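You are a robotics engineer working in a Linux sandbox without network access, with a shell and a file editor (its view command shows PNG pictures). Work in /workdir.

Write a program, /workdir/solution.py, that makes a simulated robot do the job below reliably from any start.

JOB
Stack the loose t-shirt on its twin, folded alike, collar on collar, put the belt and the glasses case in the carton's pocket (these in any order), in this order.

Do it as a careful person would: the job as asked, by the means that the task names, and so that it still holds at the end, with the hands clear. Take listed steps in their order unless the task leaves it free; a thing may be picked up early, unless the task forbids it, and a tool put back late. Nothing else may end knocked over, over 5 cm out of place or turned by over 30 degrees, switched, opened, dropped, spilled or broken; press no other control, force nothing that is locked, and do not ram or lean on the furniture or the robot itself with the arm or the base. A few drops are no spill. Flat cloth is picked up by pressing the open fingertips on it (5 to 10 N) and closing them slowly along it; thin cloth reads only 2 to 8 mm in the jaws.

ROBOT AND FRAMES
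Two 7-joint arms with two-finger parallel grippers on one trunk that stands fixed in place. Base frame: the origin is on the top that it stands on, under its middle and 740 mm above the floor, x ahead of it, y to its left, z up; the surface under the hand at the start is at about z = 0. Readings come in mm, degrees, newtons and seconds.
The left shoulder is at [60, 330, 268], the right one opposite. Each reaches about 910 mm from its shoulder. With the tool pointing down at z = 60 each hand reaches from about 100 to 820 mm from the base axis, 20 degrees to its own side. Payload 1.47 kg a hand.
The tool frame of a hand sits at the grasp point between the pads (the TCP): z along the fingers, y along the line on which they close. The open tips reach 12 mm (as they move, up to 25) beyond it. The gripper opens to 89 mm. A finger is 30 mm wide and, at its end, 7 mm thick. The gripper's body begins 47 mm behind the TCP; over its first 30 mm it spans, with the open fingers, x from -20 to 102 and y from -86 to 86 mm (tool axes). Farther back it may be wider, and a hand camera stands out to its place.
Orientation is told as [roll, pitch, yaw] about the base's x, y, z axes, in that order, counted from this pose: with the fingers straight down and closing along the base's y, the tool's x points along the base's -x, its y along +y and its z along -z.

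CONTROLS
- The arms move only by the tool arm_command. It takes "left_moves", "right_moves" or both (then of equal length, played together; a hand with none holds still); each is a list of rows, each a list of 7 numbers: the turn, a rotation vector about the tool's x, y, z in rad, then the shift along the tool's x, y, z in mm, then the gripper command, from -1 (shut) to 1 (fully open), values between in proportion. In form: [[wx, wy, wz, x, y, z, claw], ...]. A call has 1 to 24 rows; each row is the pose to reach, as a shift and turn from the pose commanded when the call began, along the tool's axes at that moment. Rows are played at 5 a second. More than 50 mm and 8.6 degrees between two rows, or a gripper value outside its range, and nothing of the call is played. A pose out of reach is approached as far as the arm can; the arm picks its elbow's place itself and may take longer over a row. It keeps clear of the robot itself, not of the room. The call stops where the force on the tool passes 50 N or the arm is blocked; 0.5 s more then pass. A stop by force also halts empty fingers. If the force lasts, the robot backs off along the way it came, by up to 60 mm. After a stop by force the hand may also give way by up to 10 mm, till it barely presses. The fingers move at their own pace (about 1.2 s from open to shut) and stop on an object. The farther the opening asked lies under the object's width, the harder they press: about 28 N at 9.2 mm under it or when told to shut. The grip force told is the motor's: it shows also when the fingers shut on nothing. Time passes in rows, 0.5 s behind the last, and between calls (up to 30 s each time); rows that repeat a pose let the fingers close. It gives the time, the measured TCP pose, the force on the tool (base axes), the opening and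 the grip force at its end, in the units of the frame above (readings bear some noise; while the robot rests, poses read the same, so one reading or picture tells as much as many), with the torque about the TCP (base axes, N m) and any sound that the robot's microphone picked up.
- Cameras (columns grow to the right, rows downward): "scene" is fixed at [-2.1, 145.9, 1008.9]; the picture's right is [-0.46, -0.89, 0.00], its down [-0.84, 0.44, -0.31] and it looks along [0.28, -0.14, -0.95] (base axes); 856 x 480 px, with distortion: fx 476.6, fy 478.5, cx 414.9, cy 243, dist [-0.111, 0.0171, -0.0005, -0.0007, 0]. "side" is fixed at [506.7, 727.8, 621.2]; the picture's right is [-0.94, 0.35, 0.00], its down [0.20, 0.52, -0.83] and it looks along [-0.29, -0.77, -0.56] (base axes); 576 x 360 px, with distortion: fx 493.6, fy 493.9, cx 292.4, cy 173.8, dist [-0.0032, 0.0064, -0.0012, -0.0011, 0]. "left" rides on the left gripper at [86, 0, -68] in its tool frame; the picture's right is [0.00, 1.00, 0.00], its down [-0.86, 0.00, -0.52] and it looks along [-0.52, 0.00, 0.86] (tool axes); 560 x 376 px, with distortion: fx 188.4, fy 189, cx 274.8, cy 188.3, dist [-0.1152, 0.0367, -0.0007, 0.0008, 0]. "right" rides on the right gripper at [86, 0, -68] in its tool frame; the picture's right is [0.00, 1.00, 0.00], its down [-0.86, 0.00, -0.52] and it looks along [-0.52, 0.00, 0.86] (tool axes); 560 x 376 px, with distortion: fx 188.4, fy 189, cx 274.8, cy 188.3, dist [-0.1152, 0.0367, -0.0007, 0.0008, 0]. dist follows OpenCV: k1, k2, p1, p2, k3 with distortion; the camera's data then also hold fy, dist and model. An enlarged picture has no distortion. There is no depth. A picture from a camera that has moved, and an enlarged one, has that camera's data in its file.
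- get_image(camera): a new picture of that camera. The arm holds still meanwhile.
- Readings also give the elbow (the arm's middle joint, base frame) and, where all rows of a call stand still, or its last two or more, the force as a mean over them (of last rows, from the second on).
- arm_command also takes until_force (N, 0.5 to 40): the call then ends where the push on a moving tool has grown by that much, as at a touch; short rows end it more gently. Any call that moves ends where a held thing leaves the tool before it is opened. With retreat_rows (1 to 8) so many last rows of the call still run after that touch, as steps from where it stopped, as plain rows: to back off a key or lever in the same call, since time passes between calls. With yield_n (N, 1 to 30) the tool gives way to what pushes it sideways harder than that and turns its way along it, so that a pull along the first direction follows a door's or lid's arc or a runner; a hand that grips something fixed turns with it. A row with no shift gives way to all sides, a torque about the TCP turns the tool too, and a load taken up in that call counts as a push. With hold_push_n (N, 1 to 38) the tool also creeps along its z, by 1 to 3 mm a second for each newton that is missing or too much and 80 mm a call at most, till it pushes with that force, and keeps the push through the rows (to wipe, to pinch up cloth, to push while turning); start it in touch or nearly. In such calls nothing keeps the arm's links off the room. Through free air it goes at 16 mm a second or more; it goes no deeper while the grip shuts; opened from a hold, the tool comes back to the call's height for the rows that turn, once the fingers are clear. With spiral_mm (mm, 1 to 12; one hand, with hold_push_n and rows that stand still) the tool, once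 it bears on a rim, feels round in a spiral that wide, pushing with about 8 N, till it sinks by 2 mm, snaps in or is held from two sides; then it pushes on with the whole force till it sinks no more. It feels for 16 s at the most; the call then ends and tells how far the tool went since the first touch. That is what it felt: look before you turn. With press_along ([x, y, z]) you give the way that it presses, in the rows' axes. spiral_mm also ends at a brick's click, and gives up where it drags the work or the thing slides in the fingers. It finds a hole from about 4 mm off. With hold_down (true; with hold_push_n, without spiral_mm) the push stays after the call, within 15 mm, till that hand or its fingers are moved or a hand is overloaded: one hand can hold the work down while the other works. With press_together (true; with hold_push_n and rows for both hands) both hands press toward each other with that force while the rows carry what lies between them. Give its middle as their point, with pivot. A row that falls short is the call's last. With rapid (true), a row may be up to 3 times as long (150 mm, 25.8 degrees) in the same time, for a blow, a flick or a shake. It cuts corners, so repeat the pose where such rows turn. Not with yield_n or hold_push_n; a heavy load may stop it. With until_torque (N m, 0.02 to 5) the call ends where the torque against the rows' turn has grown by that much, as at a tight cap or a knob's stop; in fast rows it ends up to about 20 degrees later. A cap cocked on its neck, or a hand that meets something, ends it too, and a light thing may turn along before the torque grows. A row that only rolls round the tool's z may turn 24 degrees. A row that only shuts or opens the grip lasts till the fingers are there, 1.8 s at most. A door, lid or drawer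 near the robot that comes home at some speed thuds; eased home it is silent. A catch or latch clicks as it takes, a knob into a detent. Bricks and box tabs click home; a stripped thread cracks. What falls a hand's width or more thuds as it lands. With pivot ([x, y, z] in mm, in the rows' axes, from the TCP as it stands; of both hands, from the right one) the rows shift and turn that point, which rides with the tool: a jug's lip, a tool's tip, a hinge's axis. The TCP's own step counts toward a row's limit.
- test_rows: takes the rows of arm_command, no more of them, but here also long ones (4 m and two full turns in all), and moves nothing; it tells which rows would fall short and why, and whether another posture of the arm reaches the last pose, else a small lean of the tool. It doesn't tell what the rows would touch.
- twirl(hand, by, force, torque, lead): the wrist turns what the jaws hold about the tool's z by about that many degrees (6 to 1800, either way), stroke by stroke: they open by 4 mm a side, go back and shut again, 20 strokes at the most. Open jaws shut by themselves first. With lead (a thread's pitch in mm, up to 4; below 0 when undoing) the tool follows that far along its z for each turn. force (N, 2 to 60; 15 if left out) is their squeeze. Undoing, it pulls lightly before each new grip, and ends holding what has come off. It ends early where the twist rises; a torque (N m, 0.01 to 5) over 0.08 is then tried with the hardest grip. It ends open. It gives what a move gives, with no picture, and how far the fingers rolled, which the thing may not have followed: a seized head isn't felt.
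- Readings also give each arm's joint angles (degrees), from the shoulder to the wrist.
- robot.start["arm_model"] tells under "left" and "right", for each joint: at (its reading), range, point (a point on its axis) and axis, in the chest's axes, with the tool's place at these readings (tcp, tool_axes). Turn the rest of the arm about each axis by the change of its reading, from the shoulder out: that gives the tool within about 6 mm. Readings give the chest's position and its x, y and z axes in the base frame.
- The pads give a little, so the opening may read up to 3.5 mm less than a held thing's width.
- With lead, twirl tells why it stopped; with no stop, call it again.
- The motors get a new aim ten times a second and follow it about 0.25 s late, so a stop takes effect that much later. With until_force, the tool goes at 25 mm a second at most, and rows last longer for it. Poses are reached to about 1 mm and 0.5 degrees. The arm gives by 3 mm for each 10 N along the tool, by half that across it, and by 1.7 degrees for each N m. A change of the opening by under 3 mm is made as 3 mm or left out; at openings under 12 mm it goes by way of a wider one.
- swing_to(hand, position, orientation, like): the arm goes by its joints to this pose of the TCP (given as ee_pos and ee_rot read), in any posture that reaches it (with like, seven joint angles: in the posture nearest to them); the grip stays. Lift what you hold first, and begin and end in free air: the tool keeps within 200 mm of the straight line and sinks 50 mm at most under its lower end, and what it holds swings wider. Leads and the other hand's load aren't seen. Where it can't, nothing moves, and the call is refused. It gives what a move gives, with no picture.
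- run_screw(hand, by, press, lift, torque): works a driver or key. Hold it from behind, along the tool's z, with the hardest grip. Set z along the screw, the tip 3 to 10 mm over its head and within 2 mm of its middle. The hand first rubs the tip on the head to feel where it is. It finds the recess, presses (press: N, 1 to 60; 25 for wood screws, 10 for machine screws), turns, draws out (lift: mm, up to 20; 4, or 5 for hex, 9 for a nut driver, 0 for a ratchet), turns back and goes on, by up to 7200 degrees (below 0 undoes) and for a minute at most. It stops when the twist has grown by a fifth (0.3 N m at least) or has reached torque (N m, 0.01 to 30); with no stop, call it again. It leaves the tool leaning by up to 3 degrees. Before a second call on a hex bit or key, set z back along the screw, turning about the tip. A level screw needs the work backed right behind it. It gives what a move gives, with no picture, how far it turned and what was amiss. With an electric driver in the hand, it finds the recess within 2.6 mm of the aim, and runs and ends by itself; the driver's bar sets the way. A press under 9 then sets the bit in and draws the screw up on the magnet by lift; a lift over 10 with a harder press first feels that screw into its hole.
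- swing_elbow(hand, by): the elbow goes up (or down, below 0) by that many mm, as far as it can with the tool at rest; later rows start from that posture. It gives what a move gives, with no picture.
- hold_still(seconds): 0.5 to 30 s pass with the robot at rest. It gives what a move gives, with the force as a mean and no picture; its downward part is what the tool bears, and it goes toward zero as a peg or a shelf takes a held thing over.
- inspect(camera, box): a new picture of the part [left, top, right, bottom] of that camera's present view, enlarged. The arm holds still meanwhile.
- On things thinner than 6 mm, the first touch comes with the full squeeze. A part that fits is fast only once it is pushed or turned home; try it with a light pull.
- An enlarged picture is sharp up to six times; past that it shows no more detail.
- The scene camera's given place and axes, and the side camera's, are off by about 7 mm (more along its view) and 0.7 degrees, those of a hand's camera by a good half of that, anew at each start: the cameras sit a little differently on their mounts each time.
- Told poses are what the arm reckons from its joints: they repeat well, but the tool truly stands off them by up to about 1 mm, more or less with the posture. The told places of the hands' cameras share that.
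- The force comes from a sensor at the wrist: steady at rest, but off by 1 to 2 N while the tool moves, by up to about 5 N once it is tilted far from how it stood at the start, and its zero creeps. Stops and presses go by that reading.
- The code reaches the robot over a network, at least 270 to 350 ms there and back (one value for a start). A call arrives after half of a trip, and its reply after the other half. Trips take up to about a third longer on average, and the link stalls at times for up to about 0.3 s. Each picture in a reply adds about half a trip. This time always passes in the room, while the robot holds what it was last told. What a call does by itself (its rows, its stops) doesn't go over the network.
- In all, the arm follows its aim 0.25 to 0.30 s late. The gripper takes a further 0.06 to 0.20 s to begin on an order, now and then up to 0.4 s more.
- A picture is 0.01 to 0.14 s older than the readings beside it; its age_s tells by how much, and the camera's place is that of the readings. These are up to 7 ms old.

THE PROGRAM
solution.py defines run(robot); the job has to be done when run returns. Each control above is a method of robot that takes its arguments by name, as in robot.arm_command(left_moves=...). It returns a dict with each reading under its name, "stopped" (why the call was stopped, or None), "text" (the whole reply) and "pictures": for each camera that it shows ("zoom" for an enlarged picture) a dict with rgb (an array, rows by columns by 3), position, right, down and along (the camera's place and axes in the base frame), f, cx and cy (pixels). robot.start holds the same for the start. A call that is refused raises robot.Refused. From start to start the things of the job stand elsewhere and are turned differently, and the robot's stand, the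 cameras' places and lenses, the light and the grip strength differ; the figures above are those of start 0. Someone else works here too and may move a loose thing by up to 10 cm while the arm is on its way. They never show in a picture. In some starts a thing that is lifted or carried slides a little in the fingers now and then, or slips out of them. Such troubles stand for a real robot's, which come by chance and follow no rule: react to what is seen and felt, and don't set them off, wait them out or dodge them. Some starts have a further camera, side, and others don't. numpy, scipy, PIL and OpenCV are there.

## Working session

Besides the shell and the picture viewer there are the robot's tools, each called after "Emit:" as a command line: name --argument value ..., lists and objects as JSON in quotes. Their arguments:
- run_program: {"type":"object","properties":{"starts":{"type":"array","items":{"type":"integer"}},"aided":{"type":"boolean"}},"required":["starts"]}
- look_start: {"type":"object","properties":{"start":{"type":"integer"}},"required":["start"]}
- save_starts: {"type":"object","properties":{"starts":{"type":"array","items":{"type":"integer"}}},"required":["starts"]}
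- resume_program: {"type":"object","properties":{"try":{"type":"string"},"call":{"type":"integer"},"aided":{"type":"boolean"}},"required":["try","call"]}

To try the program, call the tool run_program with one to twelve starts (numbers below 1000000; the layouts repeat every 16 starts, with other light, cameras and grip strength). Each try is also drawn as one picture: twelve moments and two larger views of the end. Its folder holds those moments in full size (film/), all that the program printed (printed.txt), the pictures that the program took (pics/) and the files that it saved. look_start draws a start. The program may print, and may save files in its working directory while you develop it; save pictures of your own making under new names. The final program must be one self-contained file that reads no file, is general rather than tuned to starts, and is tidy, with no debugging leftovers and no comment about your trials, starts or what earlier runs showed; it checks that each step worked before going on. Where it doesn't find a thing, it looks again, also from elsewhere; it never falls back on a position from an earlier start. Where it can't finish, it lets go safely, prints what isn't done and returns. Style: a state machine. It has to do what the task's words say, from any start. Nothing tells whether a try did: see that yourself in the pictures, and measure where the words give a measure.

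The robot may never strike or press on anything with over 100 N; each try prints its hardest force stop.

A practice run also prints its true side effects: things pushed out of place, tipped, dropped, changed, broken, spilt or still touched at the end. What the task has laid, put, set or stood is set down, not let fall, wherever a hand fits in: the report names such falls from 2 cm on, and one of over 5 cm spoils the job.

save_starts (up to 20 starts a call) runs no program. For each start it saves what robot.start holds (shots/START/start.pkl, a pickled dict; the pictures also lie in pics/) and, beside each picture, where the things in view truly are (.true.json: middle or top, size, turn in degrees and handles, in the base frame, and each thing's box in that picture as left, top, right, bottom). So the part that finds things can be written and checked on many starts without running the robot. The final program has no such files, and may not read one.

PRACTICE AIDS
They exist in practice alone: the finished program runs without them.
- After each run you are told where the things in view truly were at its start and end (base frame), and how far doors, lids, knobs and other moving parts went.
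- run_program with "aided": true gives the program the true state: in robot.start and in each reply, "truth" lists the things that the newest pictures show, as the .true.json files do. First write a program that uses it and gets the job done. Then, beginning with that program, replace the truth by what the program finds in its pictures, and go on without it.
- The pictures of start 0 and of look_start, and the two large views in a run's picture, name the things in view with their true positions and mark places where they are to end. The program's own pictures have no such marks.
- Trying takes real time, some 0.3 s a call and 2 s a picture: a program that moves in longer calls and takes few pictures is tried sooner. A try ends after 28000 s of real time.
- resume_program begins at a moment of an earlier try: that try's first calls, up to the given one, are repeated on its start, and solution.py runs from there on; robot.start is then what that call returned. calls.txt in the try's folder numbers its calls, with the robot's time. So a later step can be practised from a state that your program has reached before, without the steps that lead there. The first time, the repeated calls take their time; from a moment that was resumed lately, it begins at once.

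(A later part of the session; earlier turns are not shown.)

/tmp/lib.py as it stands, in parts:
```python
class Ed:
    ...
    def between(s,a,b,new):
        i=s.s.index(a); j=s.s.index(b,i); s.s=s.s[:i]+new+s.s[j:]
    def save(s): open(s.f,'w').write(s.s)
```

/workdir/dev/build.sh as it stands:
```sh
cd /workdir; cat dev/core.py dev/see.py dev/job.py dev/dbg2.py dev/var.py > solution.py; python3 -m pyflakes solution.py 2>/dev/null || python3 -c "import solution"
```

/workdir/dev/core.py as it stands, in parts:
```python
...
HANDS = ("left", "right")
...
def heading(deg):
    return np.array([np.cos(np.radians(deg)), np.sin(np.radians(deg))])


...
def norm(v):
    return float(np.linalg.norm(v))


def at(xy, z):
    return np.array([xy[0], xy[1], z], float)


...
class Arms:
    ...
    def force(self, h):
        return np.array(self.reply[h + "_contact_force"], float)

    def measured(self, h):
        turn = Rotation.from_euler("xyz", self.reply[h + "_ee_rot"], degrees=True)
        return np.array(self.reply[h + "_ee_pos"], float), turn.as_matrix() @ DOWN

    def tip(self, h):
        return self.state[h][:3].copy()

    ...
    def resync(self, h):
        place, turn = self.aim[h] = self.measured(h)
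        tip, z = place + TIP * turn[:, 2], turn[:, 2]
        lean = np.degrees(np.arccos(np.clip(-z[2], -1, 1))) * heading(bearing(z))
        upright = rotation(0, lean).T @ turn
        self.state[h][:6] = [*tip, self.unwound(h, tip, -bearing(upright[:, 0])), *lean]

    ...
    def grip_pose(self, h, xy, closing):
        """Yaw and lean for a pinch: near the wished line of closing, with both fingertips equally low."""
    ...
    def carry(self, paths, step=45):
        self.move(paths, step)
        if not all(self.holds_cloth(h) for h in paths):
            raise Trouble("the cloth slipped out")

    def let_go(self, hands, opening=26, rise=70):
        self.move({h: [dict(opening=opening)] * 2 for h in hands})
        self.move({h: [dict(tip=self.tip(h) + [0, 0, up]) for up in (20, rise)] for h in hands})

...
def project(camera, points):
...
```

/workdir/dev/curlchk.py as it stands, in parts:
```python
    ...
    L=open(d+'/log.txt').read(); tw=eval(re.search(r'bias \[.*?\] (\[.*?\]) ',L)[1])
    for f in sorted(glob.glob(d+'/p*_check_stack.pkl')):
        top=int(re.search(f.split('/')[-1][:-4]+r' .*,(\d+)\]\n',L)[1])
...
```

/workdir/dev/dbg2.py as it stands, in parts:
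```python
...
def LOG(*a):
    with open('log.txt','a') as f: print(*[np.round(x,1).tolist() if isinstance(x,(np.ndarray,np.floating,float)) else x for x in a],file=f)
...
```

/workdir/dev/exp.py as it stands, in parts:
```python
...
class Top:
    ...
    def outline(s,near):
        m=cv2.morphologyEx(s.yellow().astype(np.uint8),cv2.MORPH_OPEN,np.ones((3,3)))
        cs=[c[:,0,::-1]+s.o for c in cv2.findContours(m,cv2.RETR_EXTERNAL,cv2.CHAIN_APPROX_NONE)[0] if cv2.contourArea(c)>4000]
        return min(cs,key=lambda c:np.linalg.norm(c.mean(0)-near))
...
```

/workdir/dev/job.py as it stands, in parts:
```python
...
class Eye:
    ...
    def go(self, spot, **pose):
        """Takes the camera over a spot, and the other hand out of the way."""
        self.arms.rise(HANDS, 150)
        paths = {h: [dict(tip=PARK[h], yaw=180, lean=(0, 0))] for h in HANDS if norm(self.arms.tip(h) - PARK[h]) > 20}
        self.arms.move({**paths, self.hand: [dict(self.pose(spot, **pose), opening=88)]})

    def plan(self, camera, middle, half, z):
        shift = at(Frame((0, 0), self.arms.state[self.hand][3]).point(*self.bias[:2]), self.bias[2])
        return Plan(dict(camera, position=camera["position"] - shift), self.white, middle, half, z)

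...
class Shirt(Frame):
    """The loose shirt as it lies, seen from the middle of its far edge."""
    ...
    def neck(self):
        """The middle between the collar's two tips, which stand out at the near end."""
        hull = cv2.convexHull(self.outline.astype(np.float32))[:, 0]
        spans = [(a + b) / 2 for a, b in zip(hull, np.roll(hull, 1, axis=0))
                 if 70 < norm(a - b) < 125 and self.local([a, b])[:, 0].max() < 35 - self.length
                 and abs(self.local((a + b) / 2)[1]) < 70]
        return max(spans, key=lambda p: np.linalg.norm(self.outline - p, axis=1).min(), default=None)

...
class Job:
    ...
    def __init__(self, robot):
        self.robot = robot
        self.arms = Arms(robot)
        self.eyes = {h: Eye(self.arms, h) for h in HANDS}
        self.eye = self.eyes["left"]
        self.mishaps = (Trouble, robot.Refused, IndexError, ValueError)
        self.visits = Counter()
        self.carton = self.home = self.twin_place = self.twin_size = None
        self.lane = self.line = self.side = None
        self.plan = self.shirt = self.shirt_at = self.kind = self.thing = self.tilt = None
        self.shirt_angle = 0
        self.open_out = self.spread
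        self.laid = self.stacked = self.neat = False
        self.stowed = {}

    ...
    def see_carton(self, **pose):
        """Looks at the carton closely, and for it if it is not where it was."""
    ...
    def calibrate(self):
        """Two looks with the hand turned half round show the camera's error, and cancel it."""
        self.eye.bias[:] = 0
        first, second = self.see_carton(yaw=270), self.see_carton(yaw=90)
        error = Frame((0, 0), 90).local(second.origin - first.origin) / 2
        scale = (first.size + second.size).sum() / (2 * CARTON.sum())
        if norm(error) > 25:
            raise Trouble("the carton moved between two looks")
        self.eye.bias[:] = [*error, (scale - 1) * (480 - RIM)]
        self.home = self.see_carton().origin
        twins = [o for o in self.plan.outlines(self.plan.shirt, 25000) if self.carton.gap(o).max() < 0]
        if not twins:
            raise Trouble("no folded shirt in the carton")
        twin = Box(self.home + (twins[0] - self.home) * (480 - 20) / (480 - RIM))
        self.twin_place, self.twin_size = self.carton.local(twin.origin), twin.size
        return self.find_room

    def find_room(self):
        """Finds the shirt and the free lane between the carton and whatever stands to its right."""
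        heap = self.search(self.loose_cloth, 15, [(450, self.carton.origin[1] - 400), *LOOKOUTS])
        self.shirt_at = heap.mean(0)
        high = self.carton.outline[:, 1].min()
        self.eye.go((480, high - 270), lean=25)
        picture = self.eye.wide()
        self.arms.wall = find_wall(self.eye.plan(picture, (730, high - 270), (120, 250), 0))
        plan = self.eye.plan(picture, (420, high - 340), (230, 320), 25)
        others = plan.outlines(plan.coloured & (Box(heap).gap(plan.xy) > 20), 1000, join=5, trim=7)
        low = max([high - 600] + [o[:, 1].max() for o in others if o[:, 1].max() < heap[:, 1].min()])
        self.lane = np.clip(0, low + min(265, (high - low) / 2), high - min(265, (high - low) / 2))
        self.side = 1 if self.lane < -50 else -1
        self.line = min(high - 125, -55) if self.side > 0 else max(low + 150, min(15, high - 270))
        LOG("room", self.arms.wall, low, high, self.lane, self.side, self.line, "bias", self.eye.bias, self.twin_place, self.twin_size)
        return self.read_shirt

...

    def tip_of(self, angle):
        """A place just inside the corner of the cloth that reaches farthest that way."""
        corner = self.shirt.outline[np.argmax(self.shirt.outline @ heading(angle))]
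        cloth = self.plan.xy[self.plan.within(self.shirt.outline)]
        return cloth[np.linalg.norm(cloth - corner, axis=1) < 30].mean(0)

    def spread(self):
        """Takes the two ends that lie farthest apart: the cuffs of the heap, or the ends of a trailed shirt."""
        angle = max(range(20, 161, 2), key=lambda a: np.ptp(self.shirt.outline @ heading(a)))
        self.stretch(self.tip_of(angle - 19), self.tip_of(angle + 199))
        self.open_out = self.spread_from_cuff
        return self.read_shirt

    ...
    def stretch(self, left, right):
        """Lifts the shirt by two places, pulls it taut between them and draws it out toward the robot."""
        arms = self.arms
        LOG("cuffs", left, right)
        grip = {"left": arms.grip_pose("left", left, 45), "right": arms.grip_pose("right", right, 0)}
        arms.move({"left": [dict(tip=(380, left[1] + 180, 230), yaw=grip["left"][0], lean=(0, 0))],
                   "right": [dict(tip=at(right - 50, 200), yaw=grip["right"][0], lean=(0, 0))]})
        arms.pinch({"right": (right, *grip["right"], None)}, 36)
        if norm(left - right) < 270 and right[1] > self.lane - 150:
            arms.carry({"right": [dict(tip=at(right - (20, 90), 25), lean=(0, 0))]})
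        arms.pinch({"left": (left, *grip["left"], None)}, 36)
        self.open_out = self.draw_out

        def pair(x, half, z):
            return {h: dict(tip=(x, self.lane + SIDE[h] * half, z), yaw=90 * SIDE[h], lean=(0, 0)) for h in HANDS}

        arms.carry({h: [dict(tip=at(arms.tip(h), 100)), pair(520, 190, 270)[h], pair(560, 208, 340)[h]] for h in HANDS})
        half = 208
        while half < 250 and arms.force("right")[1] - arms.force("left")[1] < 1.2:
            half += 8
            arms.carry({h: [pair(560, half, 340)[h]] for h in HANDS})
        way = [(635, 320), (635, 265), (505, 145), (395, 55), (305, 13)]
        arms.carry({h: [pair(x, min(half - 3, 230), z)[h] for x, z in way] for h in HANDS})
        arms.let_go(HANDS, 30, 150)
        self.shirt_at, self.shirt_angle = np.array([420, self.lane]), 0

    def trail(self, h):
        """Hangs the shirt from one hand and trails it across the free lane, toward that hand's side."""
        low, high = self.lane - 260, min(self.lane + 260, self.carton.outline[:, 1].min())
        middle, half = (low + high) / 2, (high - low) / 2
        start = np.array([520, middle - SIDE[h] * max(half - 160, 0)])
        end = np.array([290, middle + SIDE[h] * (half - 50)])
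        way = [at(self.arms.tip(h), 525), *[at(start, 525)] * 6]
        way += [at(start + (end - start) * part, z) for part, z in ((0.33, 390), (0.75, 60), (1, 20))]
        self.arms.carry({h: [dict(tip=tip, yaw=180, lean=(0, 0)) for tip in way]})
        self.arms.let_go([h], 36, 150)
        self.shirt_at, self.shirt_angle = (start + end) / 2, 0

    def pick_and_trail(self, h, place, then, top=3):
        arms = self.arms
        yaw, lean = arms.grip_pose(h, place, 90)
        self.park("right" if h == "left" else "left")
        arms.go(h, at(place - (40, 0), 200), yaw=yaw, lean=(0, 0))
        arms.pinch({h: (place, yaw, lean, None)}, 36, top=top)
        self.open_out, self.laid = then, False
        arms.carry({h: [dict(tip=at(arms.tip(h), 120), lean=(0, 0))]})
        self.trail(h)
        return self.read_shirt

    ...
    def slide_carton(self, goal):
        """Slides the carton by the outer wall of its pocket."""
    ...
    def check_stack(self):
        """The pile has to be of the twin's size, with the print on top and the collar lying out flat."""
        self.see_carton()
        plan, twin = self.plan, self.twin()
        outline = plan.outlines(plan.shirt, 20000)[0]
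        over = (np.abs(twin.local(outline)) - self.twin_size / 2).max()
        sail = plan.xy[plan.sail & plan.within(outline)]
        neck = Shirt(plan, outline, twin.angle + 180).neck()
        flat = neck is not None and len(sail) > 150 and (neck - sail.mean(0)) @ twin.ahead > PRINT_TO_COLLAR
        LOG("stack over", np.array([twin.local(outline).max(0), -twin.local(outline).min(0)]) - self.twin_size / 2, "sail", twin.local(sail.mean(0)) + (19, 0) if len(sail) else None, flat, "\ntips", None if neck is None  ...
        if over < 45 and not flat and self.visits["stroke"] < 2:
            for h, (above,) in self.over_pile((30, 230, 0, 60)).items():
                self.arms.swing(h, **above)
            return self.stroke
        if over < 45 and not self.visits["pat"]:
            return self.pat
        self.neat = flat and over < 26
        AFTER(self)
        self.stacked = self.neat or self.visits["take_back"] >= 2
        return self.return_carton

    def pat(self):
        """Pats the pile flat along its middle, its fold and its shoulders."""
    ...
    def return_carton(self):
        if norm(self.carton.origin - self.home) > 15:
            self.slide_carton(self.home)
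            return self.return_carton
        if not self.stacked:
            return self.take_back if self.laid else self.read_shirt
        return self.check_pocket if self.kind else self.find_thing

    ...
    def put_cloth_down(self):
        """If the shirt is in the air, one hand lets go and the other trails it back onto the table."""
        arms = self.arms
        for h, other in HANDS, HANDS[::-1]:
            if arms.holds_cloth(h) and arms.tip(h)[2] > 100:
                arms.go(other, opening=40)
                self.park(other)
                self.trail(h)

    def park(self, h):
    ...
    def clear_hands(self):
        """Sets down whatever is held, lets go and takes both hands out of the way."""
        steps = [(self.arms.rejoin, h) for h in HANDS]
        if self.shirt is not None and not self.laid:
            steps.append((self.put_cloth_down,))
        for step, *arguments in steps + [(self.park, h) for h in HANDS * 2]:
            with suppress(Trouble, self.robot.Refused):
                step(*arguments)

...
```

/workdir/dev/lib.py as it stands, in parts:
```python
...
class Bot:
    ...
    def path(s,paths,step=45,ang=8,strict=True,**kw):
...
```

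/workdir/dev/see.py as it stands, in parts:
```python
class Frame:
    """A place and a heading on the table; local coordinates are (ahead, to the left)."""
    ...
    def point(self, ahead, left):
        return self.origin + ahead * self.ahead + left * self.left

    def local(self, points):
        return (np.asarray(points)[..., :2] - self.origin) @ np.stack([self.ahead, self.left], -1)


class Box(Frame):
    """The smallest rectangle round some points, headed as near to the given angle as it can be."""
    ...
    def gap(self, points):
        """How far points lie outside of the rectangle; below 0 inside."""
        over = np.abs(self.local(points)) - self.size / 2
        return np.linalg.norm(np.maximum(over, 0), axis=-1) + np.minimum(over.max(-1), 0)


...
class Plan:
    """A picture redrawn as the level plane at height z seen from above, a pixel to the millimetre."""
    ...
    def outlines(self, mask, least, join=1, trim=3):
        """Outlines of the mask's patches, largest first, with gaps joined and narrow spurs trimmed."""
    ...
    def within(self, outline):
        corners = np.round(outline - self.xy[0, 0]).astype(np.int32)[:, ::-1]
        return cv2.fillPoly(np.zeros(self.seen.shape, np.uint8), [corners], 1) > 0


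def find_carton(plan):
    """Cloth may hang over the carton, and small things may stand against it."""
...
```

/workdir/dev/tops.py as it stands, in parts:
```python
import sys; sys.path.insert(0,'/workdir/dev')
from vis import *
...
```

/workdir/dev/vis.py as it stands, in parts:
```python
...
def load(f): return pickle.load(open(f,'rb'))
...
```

View /tmp/a.png

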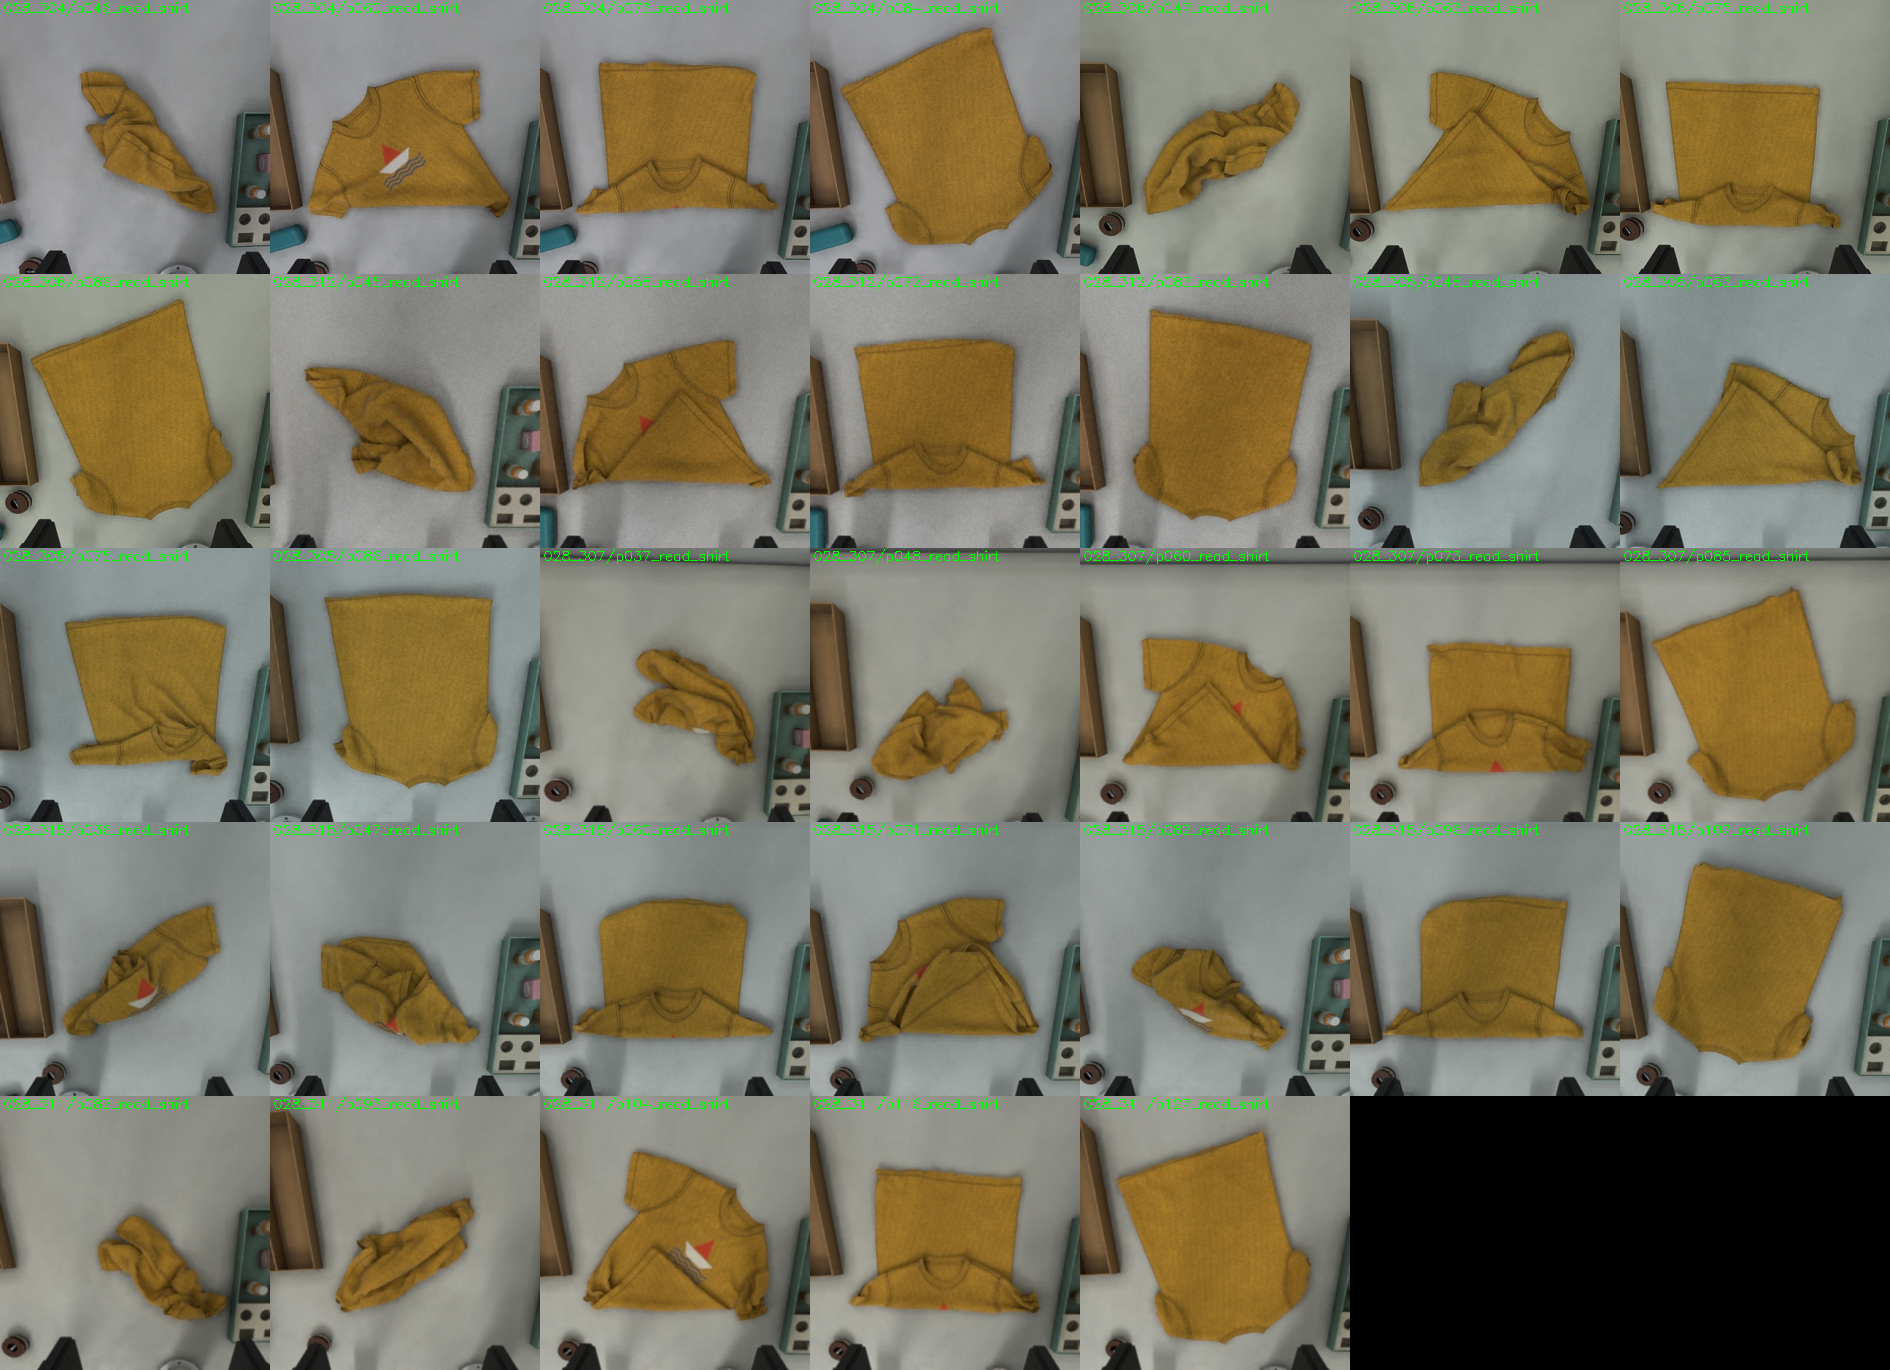

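View /tmp/b.png

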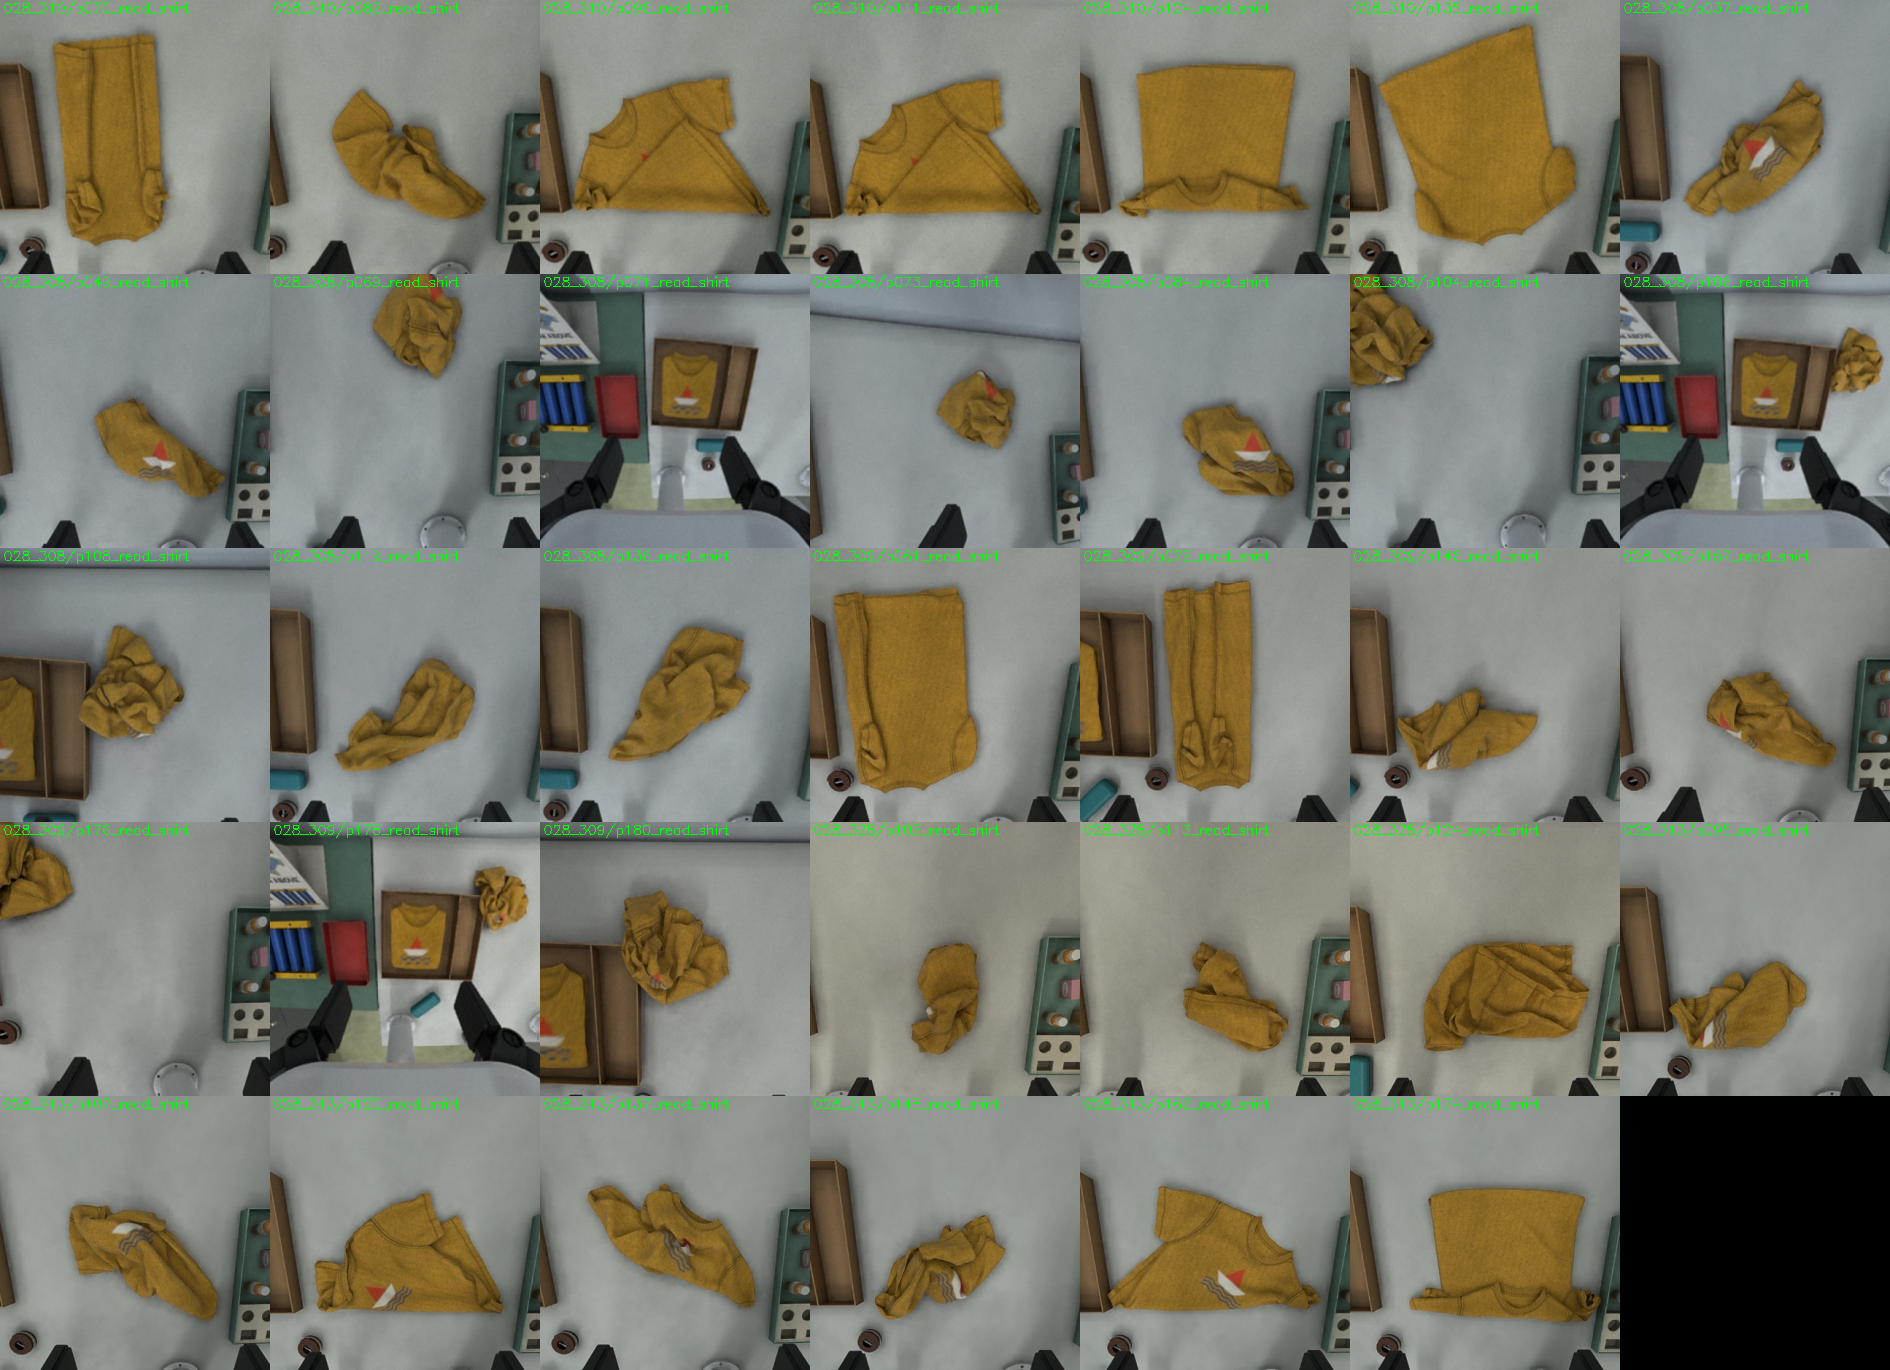

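```bash
cd /workdir; show(){ echo "#### $1"; awk -v a=$2 -v b=$3 '{if($1+0>0)n=$1+0} n>=a&&n<=b' runs/028_start$1/log.txt | cut -c1-230; }; show 308 50 66; show 308 86 101; show 310 97 106; show 309 163 173; show 328 126 141; show 313 126 130
```

```text
#### 308
50 swing t=133 l[339,-241,392] F[-1,0,0] o88.1 j[78,31,-16,52,-6,88,65]
== spread
cuffs [435.0, -146.9] [293.9, -426.8]
51 arm_c t=137 l[380,33,255] F[0,0,0] o88.1 j[63,-8,-19,120,-3,67,0] r[244,-477,227] F[0,0,0] o36.4 j[-44,-49,5,156,3,74,48]
52 arm_c t=139 r[295,-426,37] F[0,0,0] o36.4 j[-38,-17,20,172,13,25,59]
53 push t=144 r[295,-427,27] F[-2,0,6] o3.6 j[-38,-14,20,172,13,22,59]
54 arm_c t=147 l[435,-147,33] F[0,0,0] o35.5 j[64,41,-14,93,13,48,-1]
55 push t=156 l[436,-150,29] F[-2,-1,7] o7.7 j[63,42,-14,92,13,47,-1]
56 arm_c t=159 l[475,-74,206] F[0,0,0] o3.2 j[56,22,-14,92,6,66,-26] r[402,-403,209] F[0,1,0] o3.6 j[-18,-22,5,142,2,60,-10]
57 arm_c t=163 l[555,11,366] F[0,-18,0] o3.2 j[41,26,-13,60,7,94,-61] r[561,-380,367] F[0,18,0] o3.6 j[-6,6,-1,87,1,87,-97]
TROUBLE Trouble('a move ended early (out of reach)')
== recover
58 arm_c t=165 r[562,-374,367] F[0,10,0] o40.5 j[-5,6,-1,87,2,88,-97]
59 swing t=168 r[380,-470,325] F[0,0,0] o40.5 j[-23,-25,-1,125,0,80,-23]
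60 arm_c t=173 l[518,-264,533] F[-1,-3,1] o2.7 j[63,29,-19,52,13,49,48]
61 arm_c t=194 l[518,-265,41] F[-2,-2,3] o2.7 j[50,55,7,94,15,-21,35] stopped in row 16 (left hand): the force on the tool changed by as much as was asked; the commanded pose now lies on the row's line, as far along as the tool go
62 arm_c t=195 l[518,-266,42] F[-1,-4,4] o40.5 j[50,55,7,94,15,-20,35]
63 arm_c t=196 l[518,-263,98] F[-2,-3,0] o40.0 j[52,47,5,97,18,-15,34]
64 arm_c t=198 l[518,-265,184] F[-1,-3,0] o40.0 j[56,37,-2,98,20,-6,35]
65 swing t=201 l[380,441,325] F[0,1,0] o40.0 j[-18,-28,-1,127,0,80,-19]
66 arm_c t=203 l[393,236,392] F[0,0,0] o87.6 j[-10,-39,19,126,10,77,6]
#### 308
86 arm_c t=259 l[380,16,255] F[0,0,0] o87.6 j[63,-5,-18,118,-2,67,1] r[223,-453,225] F[0,0,0] o36.4 j[-38,-49,1,155,0,82,40]
87 arm_c t=261 r[272,-403,37] F[-1,0,1] o36.4 j[-28,-18,3,171,19,35,37]
88 push t=266 r[273,-403,32] F[0,-1,6] o4.8 j[-27,-16,2,172,20,33,36]
89 arm_c t=268 l[429,-164,34] F[0,0,1] o36.0 j[63,42,-12,90,11,48,2]
90 push t=274 l[428,-166,29] F[-1,-1,6] o2.7 j[63,43,-12,90,11,48,2]
91 arm_c t=277 l[473,-81,211] F[-1,-2,0] o2.7 j[54,23,-11,90,5,67,-26] r[397,-388,213] F[0,2,0] o4.4 j[-9,-22,-4,141,5,64,-21]
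92 arm_c t=281 l[552,1,367] F[0,-32,0] o2.7 j[39,26,-10,60,7,93,-60] r[561,-370,368] F[-1,33,0] o4.1 j[1,6,-7,87,3,87,-98]
TROUBLE Trouble('a move ended early (out of reach)')
== recover
93 arm_c t=284 r[562,-373,368] F[1,28,0] o39.6 j[1,6,-7,87,3,87,-97]
94 swing t=286 r[444,-436,349] F[0,-3,0] o40.0 j[-15,-16,-2,114,3,82,-44] stops so far: 1, the hardest at 53 N stopped (left hand): the force on the tool passed its limit at 53 N (the readings are from after the stop); the command
95 arm_c t=300 l[536,-21,44] F[0,0,3] o2.7 j[40,36,-6,99,10,44,-64] stops so far: 1, the hardest at 53 N stopped in row 16 (left hand): the force on the tool changed by as much as was asked; the commanded pose now lies on the row'
96 arm_c t=302 l[535,-20,45] F[0,0,4] o39.6 j[40,35,-6,100,10,44,-64] stops so far: 1, the hardest at 53 N
97 arm_c t=304 l[535,-20,103] F[0,0,0] o39.6 j[40,30,-6,98,9,52,-63] stops so far: 1, the hardest at 53 N
98 arm_c t=306 l[535,-21,194] F[0,0,0] o39.6 j[40,24,-6,91,7,64,-61] stops so far: 1, the hardest at 53 N
99 swing t=308 l[380,439,325] F[0,0,1] o39.6 j[-18,-28,-1,127,0,80,-18] stops so far: 1, the hardest at 53 N
100 swing t=309 r[380,-470,325] F[0,0,0] o40.0 j[-21,-25,-2,126,-1,80,-23] stops so far: 1, the hardest at 53 N
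101 arm_c t=312 l[386,234,392] F[0,0,1] o87.6 j[-10,-41,19,127,11,77,5] stops so far: 1, the hardest at 53 N
#### 310
97 arm_c t=262 l[380,215,255] F[0,0,0] o87.6 j[51,-30,-27,137,-14,70,-13] r[510,-342,228] F[0,0,0] o29.6 j[-15,-4,13,121,1,63,-92]
98 arm_c t=264 r[560,-292,38] F[0,0,0] o33.9 j[-11,24,16,121,-11,36,-78]
99 push t=274 r[561,-292,27] F[-2,-1,8] o6.1 j[-11,26,16,121,-12,35,-77]
100 arm_c t=276 l[314,35,69] F[0,0,4] o35.7 j[62,2,-12,145,0,34,4] stops so far: 1, the hardest at 50 N stopped in row 8 (left hand): the force on the tool passed its limit at 50 N (the readings are from after the stop); the comma
TROUBLE Trouble('a move ended early (stopped in row 8 (left hand): the force on the tool passed its limit at 50 N (the readings are from after the stop); the commanded pose is now the measured one)')
== recover
101 arm_c t=278 l[314,35,193] F[0,0,0] o35.7 j[60,-13,-10,136,-3,57,7] stops so far: 1, the hardest at 50 N
102 swing t=280 l[380,440,325] F[0,0,0] o35.7 j[-18,-27,-1,127,0,80,-19] stops so far: 1, the hardest at 50 N
103 arm_c t=282 r[561,-292,40] F[0,-1,0] o3.5 j[-12,24,16,121,-11,37,-78] stops so far: 1, the hardest at 50 N
104 arm_c t=283 r[561,-292,39] F[0,0,0] o40.0 j[-12,24,16,121,-11,37,-78] stops so far: 1, the hardest at 50 N
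105 arm_c t=285 r[561,-292,99] F[0,-1,0] o39.7 j[-13,17,18,119,-7,45,-80] stops so far: 1, the hardest at 50 N
106 arm_c t=286 r[560,-292,195] F[0,0,0] o39.7 j[-14,8,19,113,-3,59,-83] stops so far: 1, the hardest at 50 N
#### 309
163 push t=433 l[439,-162,32] F[-2,-1,7] o6.0 j[64,43,-14,89,13,48,-1]
164 arm_c t=437 l[480,-79,210] F[1,-1,0] o2.4 j[55,24,-14,89,6,68,-27] r[400,-390,213] F[0,1,0] o4.0 j[-22,-22,9,141,8,63,-23]
165 arm_c t=441 l[555,8,366] F[0,-18,-1] o2.4 j[41,27,-13,59,7,94,-61] r[561,-383,368] F[1,18,0] o3.6 j[-11,6,5,86,1,88,-97]
TROUBLE Trouble('a move ended early (out of reach)')
== recover
166 arm_c t=443 r[560,-397,368] F[0,0,0] o39.6 j[-11,6,4,87,0,87,-97]
167 arm_c t=457 l[561,25,51] F[0,0,2] o2.4 j[40,35,-10,99,8,46,-64] stopped in row 16 (left hand): the force on the tool changed by as much as was asked; the commanded pose now lies on the row's line, as far along as the tool got
168 arm_c t=459 l[561,26,50] F[1,0,1] o39.1 j[40,35,-10,99,8,46,-64]
169 arm_c t=460 l[561,26,110] F[0,0,0] o39.6 j[40,30,-10,97,6,54,-63]
170 arm_c t=462 l[561,26,194] F[0,0,0] o39.6 j[40,24,-10,91,4,65,-62]
171 swing t=465 l[380,439,324] F[0,1,0] o39.6 j[-18,-27,0,127,0,80,-19]
172 swing t=468 r[380,-471,326] F[0,0,0] o39.6 j[-23,-25,-1,125,0,80,-23]
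173 arm_c t=471 l[371,232,392] F[0,0,0] o88.0 j[-9,-43,18,128,11,79,5]
#### 328
126 arm_c t=371 r[490,83,37] F[0,0,0] o36.5 j[28,40,19,96,-16,47,-36]
127 push t=380 r[490,86,29] F[-2,-1,8] o6.5 j[29,40,18,96,-16,46,-36]
128 arm_c t=383 l[270,251,38] F[0,1,0] o35.9 j[-12,-23,42,171,22,36,-37]
129 push t=388 l[271,252,28] F[1,1,6] o3.5 j[-13,-20,44,171,21,33,-36]
130 arm_c t=392 l[560,309,367] F[0,-13,-1] o3.2 j[-14,6,18,88,-1,87,-88] r[557,-89,368] F[1,14,-1] o3.5 j[11,17,19,73,-4,90,-62]
TROUBLE Trouble('a move ended early (out of reach)')
== recover
131 arm_c t=395 r[560,-97,365] F[0,0,0] o39.7 j[11,17,18,74,-5,90,-62]
132 arm_c t=409 l[562,322,40] F[0,0,3] o3.2 j[-12,23,13,121,-9,36,-83] stopped in row 16 (left hand): the force on the tool changed by as much as was asked; the commanded pose now lies on the row's line, as far along as the tool g
133 arm_c t=410 l[561,323,40] F[0,1,3] o40.0 j[-12,23,13,122,-9,36,-83]
134 arm_c t=412 l[561,323,98] F[0,0,0] o40.5 j[-14,16,15,120,-6,44,-85]
135 arm_c t=414 l[560,323,193] F[0,0,0] o40.5 j[-14,8,16,114,-3,59,-87]
136 swing t=416 l[380,440,324] F[0,0,0] o40.5 j[-18,-28,-1,127,0,80,-18]
137 swing t=419 r[381,-469,325] F[0,0,0] o39.7 j[-22,-25,-1,125,-1,80,-23]
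138 arm_c t=421 l[359,528,391] F[0,0,0] o88.0 j[-20,-33,-13,123,1,77,-32]
139 pic p139_recover []
140 arm_c t=423 l[435,330,392] F[0,0,0] o88.0 j[-14,-32,10,123,7,73,-6]
141 pic p141_recover []
#### 313
126 arm_c t=366 l[561,22,368] F[0,0,0] o0.0 j[46,28,-24,58,11,96,-64] r[560,-395,368] F[0,0,-1] o3.6 j[-17,6,11,87,-1,87,-97] stopped in row 12 (left hand): the held thing left the tool; the commanded pose is now the measured one
TROUBLE Trouble('a move ended early (stopped in row 12 (left hand): the held thing left the tool; the commanded pose is now the measured one)')
== recover
127 arm_c t=368 l[561,22,369] F[0,0,0] o40.0 j[46,28,-24,58,11,96,-64]
128 swing t=370 l[380,440,325] F[0,0,0] o40.0 j[-18,-28,-1,127,0,80,-19]
129 arm_c t=376 r[514,-89,549] F[0,0,0] o3.6 j[15,11,18,52,-5,102,30]
130 arm_c t=380 r[290,-396,45] F[0,0,0] o3.6 j[-9,-23,-9,175,-7,28,-12]
```

```bash
cd /workdir; grep '^shirt' runs/028_start309/log.txt | cut -c1-140 | sed -n 3,5p; grep landing runs/028_start3{09,11,13,28}/log.txt | grep -v '==\|pic'; grep -A1 'stack over' runs/028_start3{09,13}/log.txt | cut -c5-160; cat > /tmp/ed.py <<'E'
import sys; sys.path.insert(0,'/workdir/dev'); from edlib import Ed
e=Ed('dev/job.py'); rep,between=e.rep,e.between
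rep('self.lane = self.line = self.side = None','self.low = self.lane = self.line = self.side = None')
rep('''        self.side = 1 if self.lane < -50 else -1
''','''        self.low, self.side = max(low, self.lane - 265), 1 if self.lane < -50 else -1
''')
between('    def tip_of','    def spread(','''    def tip_of(self, angle):
        """A place just inside the corner of the cloth that reaches farthest that way, with room for the fingers."""
        cloth = self.plan.xy[self.plan.within(self.shirt.outline)]
        cloth = cloth[(self.carton.gap(cloth) > 32) & (cloth[:, 1] > self.low + 25) & (cloth[:, 0] < self.arms.wall - 50)]
        corner = cloth[np.argmax(cloth @ heading(angle))]
        return cloth[np.linalg.norm(cloth - corner, axis=1) < 30].mean(0)

''')
between('''        arms.carry({h: [dict(tip=at(arms.tip(h), 100)), pair''','''        arms.let_go(HANDS, 30, 150)''','''        half = max(144, norm(left - right) // 16 * 8)
        arms.carry({h: [dict(tip=at(arms.tip(h), 100)), pair(520, half, 270)[h], pair(560, half, 340)[h]] for h in HANDS})
        while half < 250 and arms.tension() < (2.5 if half < 208 else 0.6):
            half += 8
            arms.carry({h: [pair(560, half, 340)[h]] for h in HANDS})
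        LOG("half", half, arms.tension())
        half = min(half - 2 - arms.tension(), 230)
        way = [(560, 340), (635, 320), (635, 265), (505, 145), (395, 55), (305, 13)]
        arms.carry({h: [pair(x, half, z)[h] for x, z in way] for h in HANDS})
''')
rep('''        low, high = self.lane - 260, min(self.lane + 260, self.carton.outline[:, 1].min())
        middle, half = (low + high) / 2, (high - low) / 2
        start = np.array([520,''','''        high = min(self.lane + 265, self.carton.outline[:, 1].min())
        middle, half = (self.low + high) / 2, (high - self.low) / 2
        start = np.array([510,''')
rep('arms.grip_pose(h, place, 90)','arms.grip_pose(h, place, 0)')
rep('''                arms.go(other, opening=40)
                self.park(other)
                self.trail(h)
''','''                arms.go(other, opening=44)
                self.park(other)
                arms.resync(h)
                self.trail(h)
''')
rep('''            steps.append((self.put_cloth_down,))''','''            steps += [(self.put_cloth_down,)] * 2''')
rep('''        self.see_carton()
        return self.return_carton

    def finish''','''        return self.return_carton

    def finish''')
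rep('''        if norm(self.carton.origin - self.home) > 15:
            self.slide_carton(self.home)
            return self.return_carton
''','''        if norm(self.carton.origin - self.home) > 15:
            self.see_carton()
            self.slide_carton(self.home)
            return self.return_carton
''')
e.save()
e=Ed('dev/core.py')
e.rep('''    def measured(self, h):''','''    def tension(self):
        """How hard what hangs between the two hands pulls each of them inward."""
        return (self.force("right")[1] - self.force("left")[1]) / 2

    def measured(self, h):''')
e.save()
E
python3 /tmp/ed.py; grep -n "def slide_carton" -A14 dev/job.py
```

```text
shirt x [611.6, -118.2] 18.8 L 425.6 W 338.0 A 133016.5 False True [[169, 154], [153, 170], [171, 163]]
shirt x [624.1, -89.8] 2.6 L 425.0 W 267.6 A 108922.5 False False [[128, 129], [134, 135], [138, 140]]
shirt x [633.1, -50.8] 2.6 L 434.8 W 180.4 A 74694.5 False False [[84, 86], [91, 88], [95, 87]]
runs/028_start309/log.txt:landing [20.4, 5.1]
runs/028_start309/log.txt:landing [20.4, 5.0]
runs/028_start309/log.txt:landing [20.5, 5.1]
runs/028_start313/log.txt:landing [2.0, 8.3]
/028_start309/log.txt:stack over [[13.8, 23.0], [5.2, 3.4]] sail [22.4, 2.6] False 
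/028_start309/log.txt-tips [122.2, 0.0]

/028_start309/log.txt:stack over [[14.0, 22.8], [5.2, 3.1]] sail [22.6, 2.3] False 
/028_start309/log.txt-tips [122.2, -1.9]

/028_start309/log.txt:stack over [[15.0, 22.4], [5.6, 3.5]] sail [23.4, 1.7] False 
/028_start309/log.txt-tips [123.7, -3.2]

/028_start313/log.txt:stack over [[4.0, -0.2], [-4.1, 4.5]] sail [7.0, 5.3] True 
/028_start313/log.txt-tips [112.7, 5.9]

/028_start313/log.txt:stack over [[4.0, -1.1], [-4.0, 5.4]] sail [7.0, 5.3] True 
/028_start313/log.txt-tips [112.6, 7.0]
424:    def slide_carton(self, goal):
425-        """Slides the carton by the outer wall of its pocket."""
426-        arms = self.arms
427-        wall, shift = self.carton.point(0, 2 - CARTON[1] / 2), goal - self.carton.origin
428-        arms.move({"left": [dict(tip=at(wall, 150), yaw=self.carton.angle + 180, lean=(0, 0), opening=30)]})
429-        if arms.feel_down("left", 20) > 26:
430-            raise Trouble("the fingers did not get round the carton's wall")
431-        arms.go("left", opening=0)
432-        arms.go("left", at(wall + shift, 20), step=20)
433-        self.carton.origin = goal
434-        arms.let_go(["left"], 24, 130)
435-        self.see_carton()
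436-
437-    def fetch_carton(self):
438-        """Draws the carton nearer if the right hand could not reach the pile."""
```

```bash
cd /workdir; cat > /tmp/chk2.py <<'E'
import sys,glob,pickle,numpy as np,cv2
sys.path.insert(0,'/workdir'); import solution as S
R=[]
for d in sorted(glob.glob('runs/02[1-478]_start*')):
    fs=sorted(glob.glob(d+'/p*_check_stack.pkl'))
    for f in fs[-1:]:
        p=pickle.load(open(f,'rb'))
        H,W=p['rgb'].shape[:2]; r=p['along']+p['right']*(W/2-p['cx'])/p['f']+p['down']*(H/2-p['cy'])/p['f']; t=(45-p['position'][2])/r[2]; c=(p['position']+t*r)[:2]
        cam=dict(p,position=p['position']-[0,0,p['bias'][2]])
        P=S.Plan(cam,p['white'],c,(215,235),45); o=P.outlines(P.shirt,20000)[0]; C=S.find_carton(P)
        if C is None: continue
        sail=P.xy[P.sail&P.within(o)]; n=S.Shirt(P,o,C.angle+180).neck()
        v=-1 if n is None or len(sail)<150 else (n-sail.mean(0))@C.ahead
        u=S.project(cam,[S.at(C.point(135,150),45),S.at(C.point(-40,-70),45)]).astype(int); im=p['rgb'][max(u[0,1],0):u[1,1],max(u[0,0],0):u[1,0],::-1]
        im=cv2.resize(np.clip(im*(150/np.percentile(im,95)),0,255).astype(np.uint8),(190,150),interpolation=cv2.INTER_AREA); cv2.putText(im,'%.0f %s'%(v,d[-3:]),(2,145),0,.5,(255,255,255),2); R.append((v,im))
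R.sort(key=lambda x:x[0]); print([round(v) for v,_ in R]); ims=[i for _,i in R][:40]
cv2.imwrite('/tmp/a.png',np.vstack([np.hstack(ims[i:i+10]) for i in range(0,40,10)]))
E
python3 /tmp/chk2.py
```

```text
[-1, -1, -1, -1, 92, 93, 100, 109, 114, 115, 115, 117, 119, 119, 120, 121, 121, 121, 122, 123, 123, 123, 123, 124, 124, 125, 125, 125, 125, 125, 125, 125, 125, 125, 125, 125, 125, 126, 126, 126, 126, 126, 126, 127, 127, 127, 127, 128, 128, 128, 128, 128, 129, 129, 129, 129, 129, 130, 131, 164, 169]
```

View /tmp/a.png

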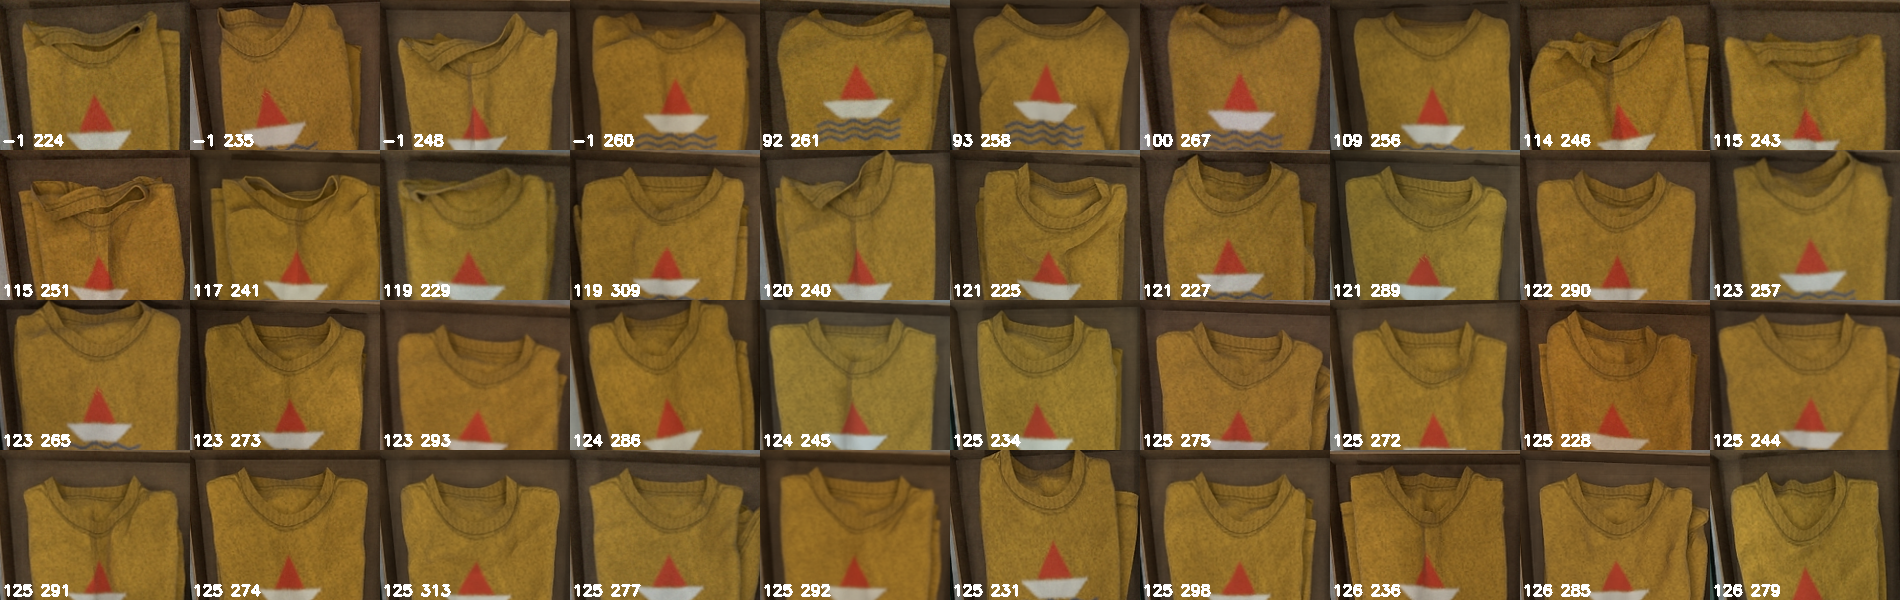

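```bash
cd /workdir; python3 - <<'E'
s=open('/tmp/chk2.py').read()
s=s.replace("        u=S.project(cam,[S.at(C.point(135,150),45),S.at(C.point(-40,-70),45)])","""        B=S.Box(o,C.angle); L=S.Frame(B.origin,C.angle).local(o); st=[]
        for k in(1,-1):
            e=L[(k*L[:,1]>50)&(np.abs(L[:,0])<B.size[0]/2-25)]; fit=np.polyfit(e[:,0],k*e[:,1],1); st.append((k*L[:,1]-np.polyval(fit,L[:,0])).max())
        v=-max(st)
        u=S.project(cam,[S.at(C.point(135,165),45),S.at(C.point(-135,-85),45)])""").replace("(190,150)","(190,200)").replace("(2,145)","(2,195)").replace("[:40]","[:30]").replace("range(0,40,10)","range(0,30,10)")
open('/tmp/chk3.py','w').write(s)
E
python3 /tmp/chk3.py
```

```text
[-31, -21, -16, -13, -13, -13, -12, -11, -11, -11, -10, -10, -10, -10, -9, -9, -8, -8, -8, -7, -7, -7, -7, -7, -6, -6, -6, -6, -6, -6, -6, -5, -5, -5, -5, -5, -5, -5, -4, -4, -4, -4, -4, -4, -4, -4, -3, -3, -3, -3, -3, -3, -3, -3, -3, -3, -3, -2, -2, -2, -2]
```

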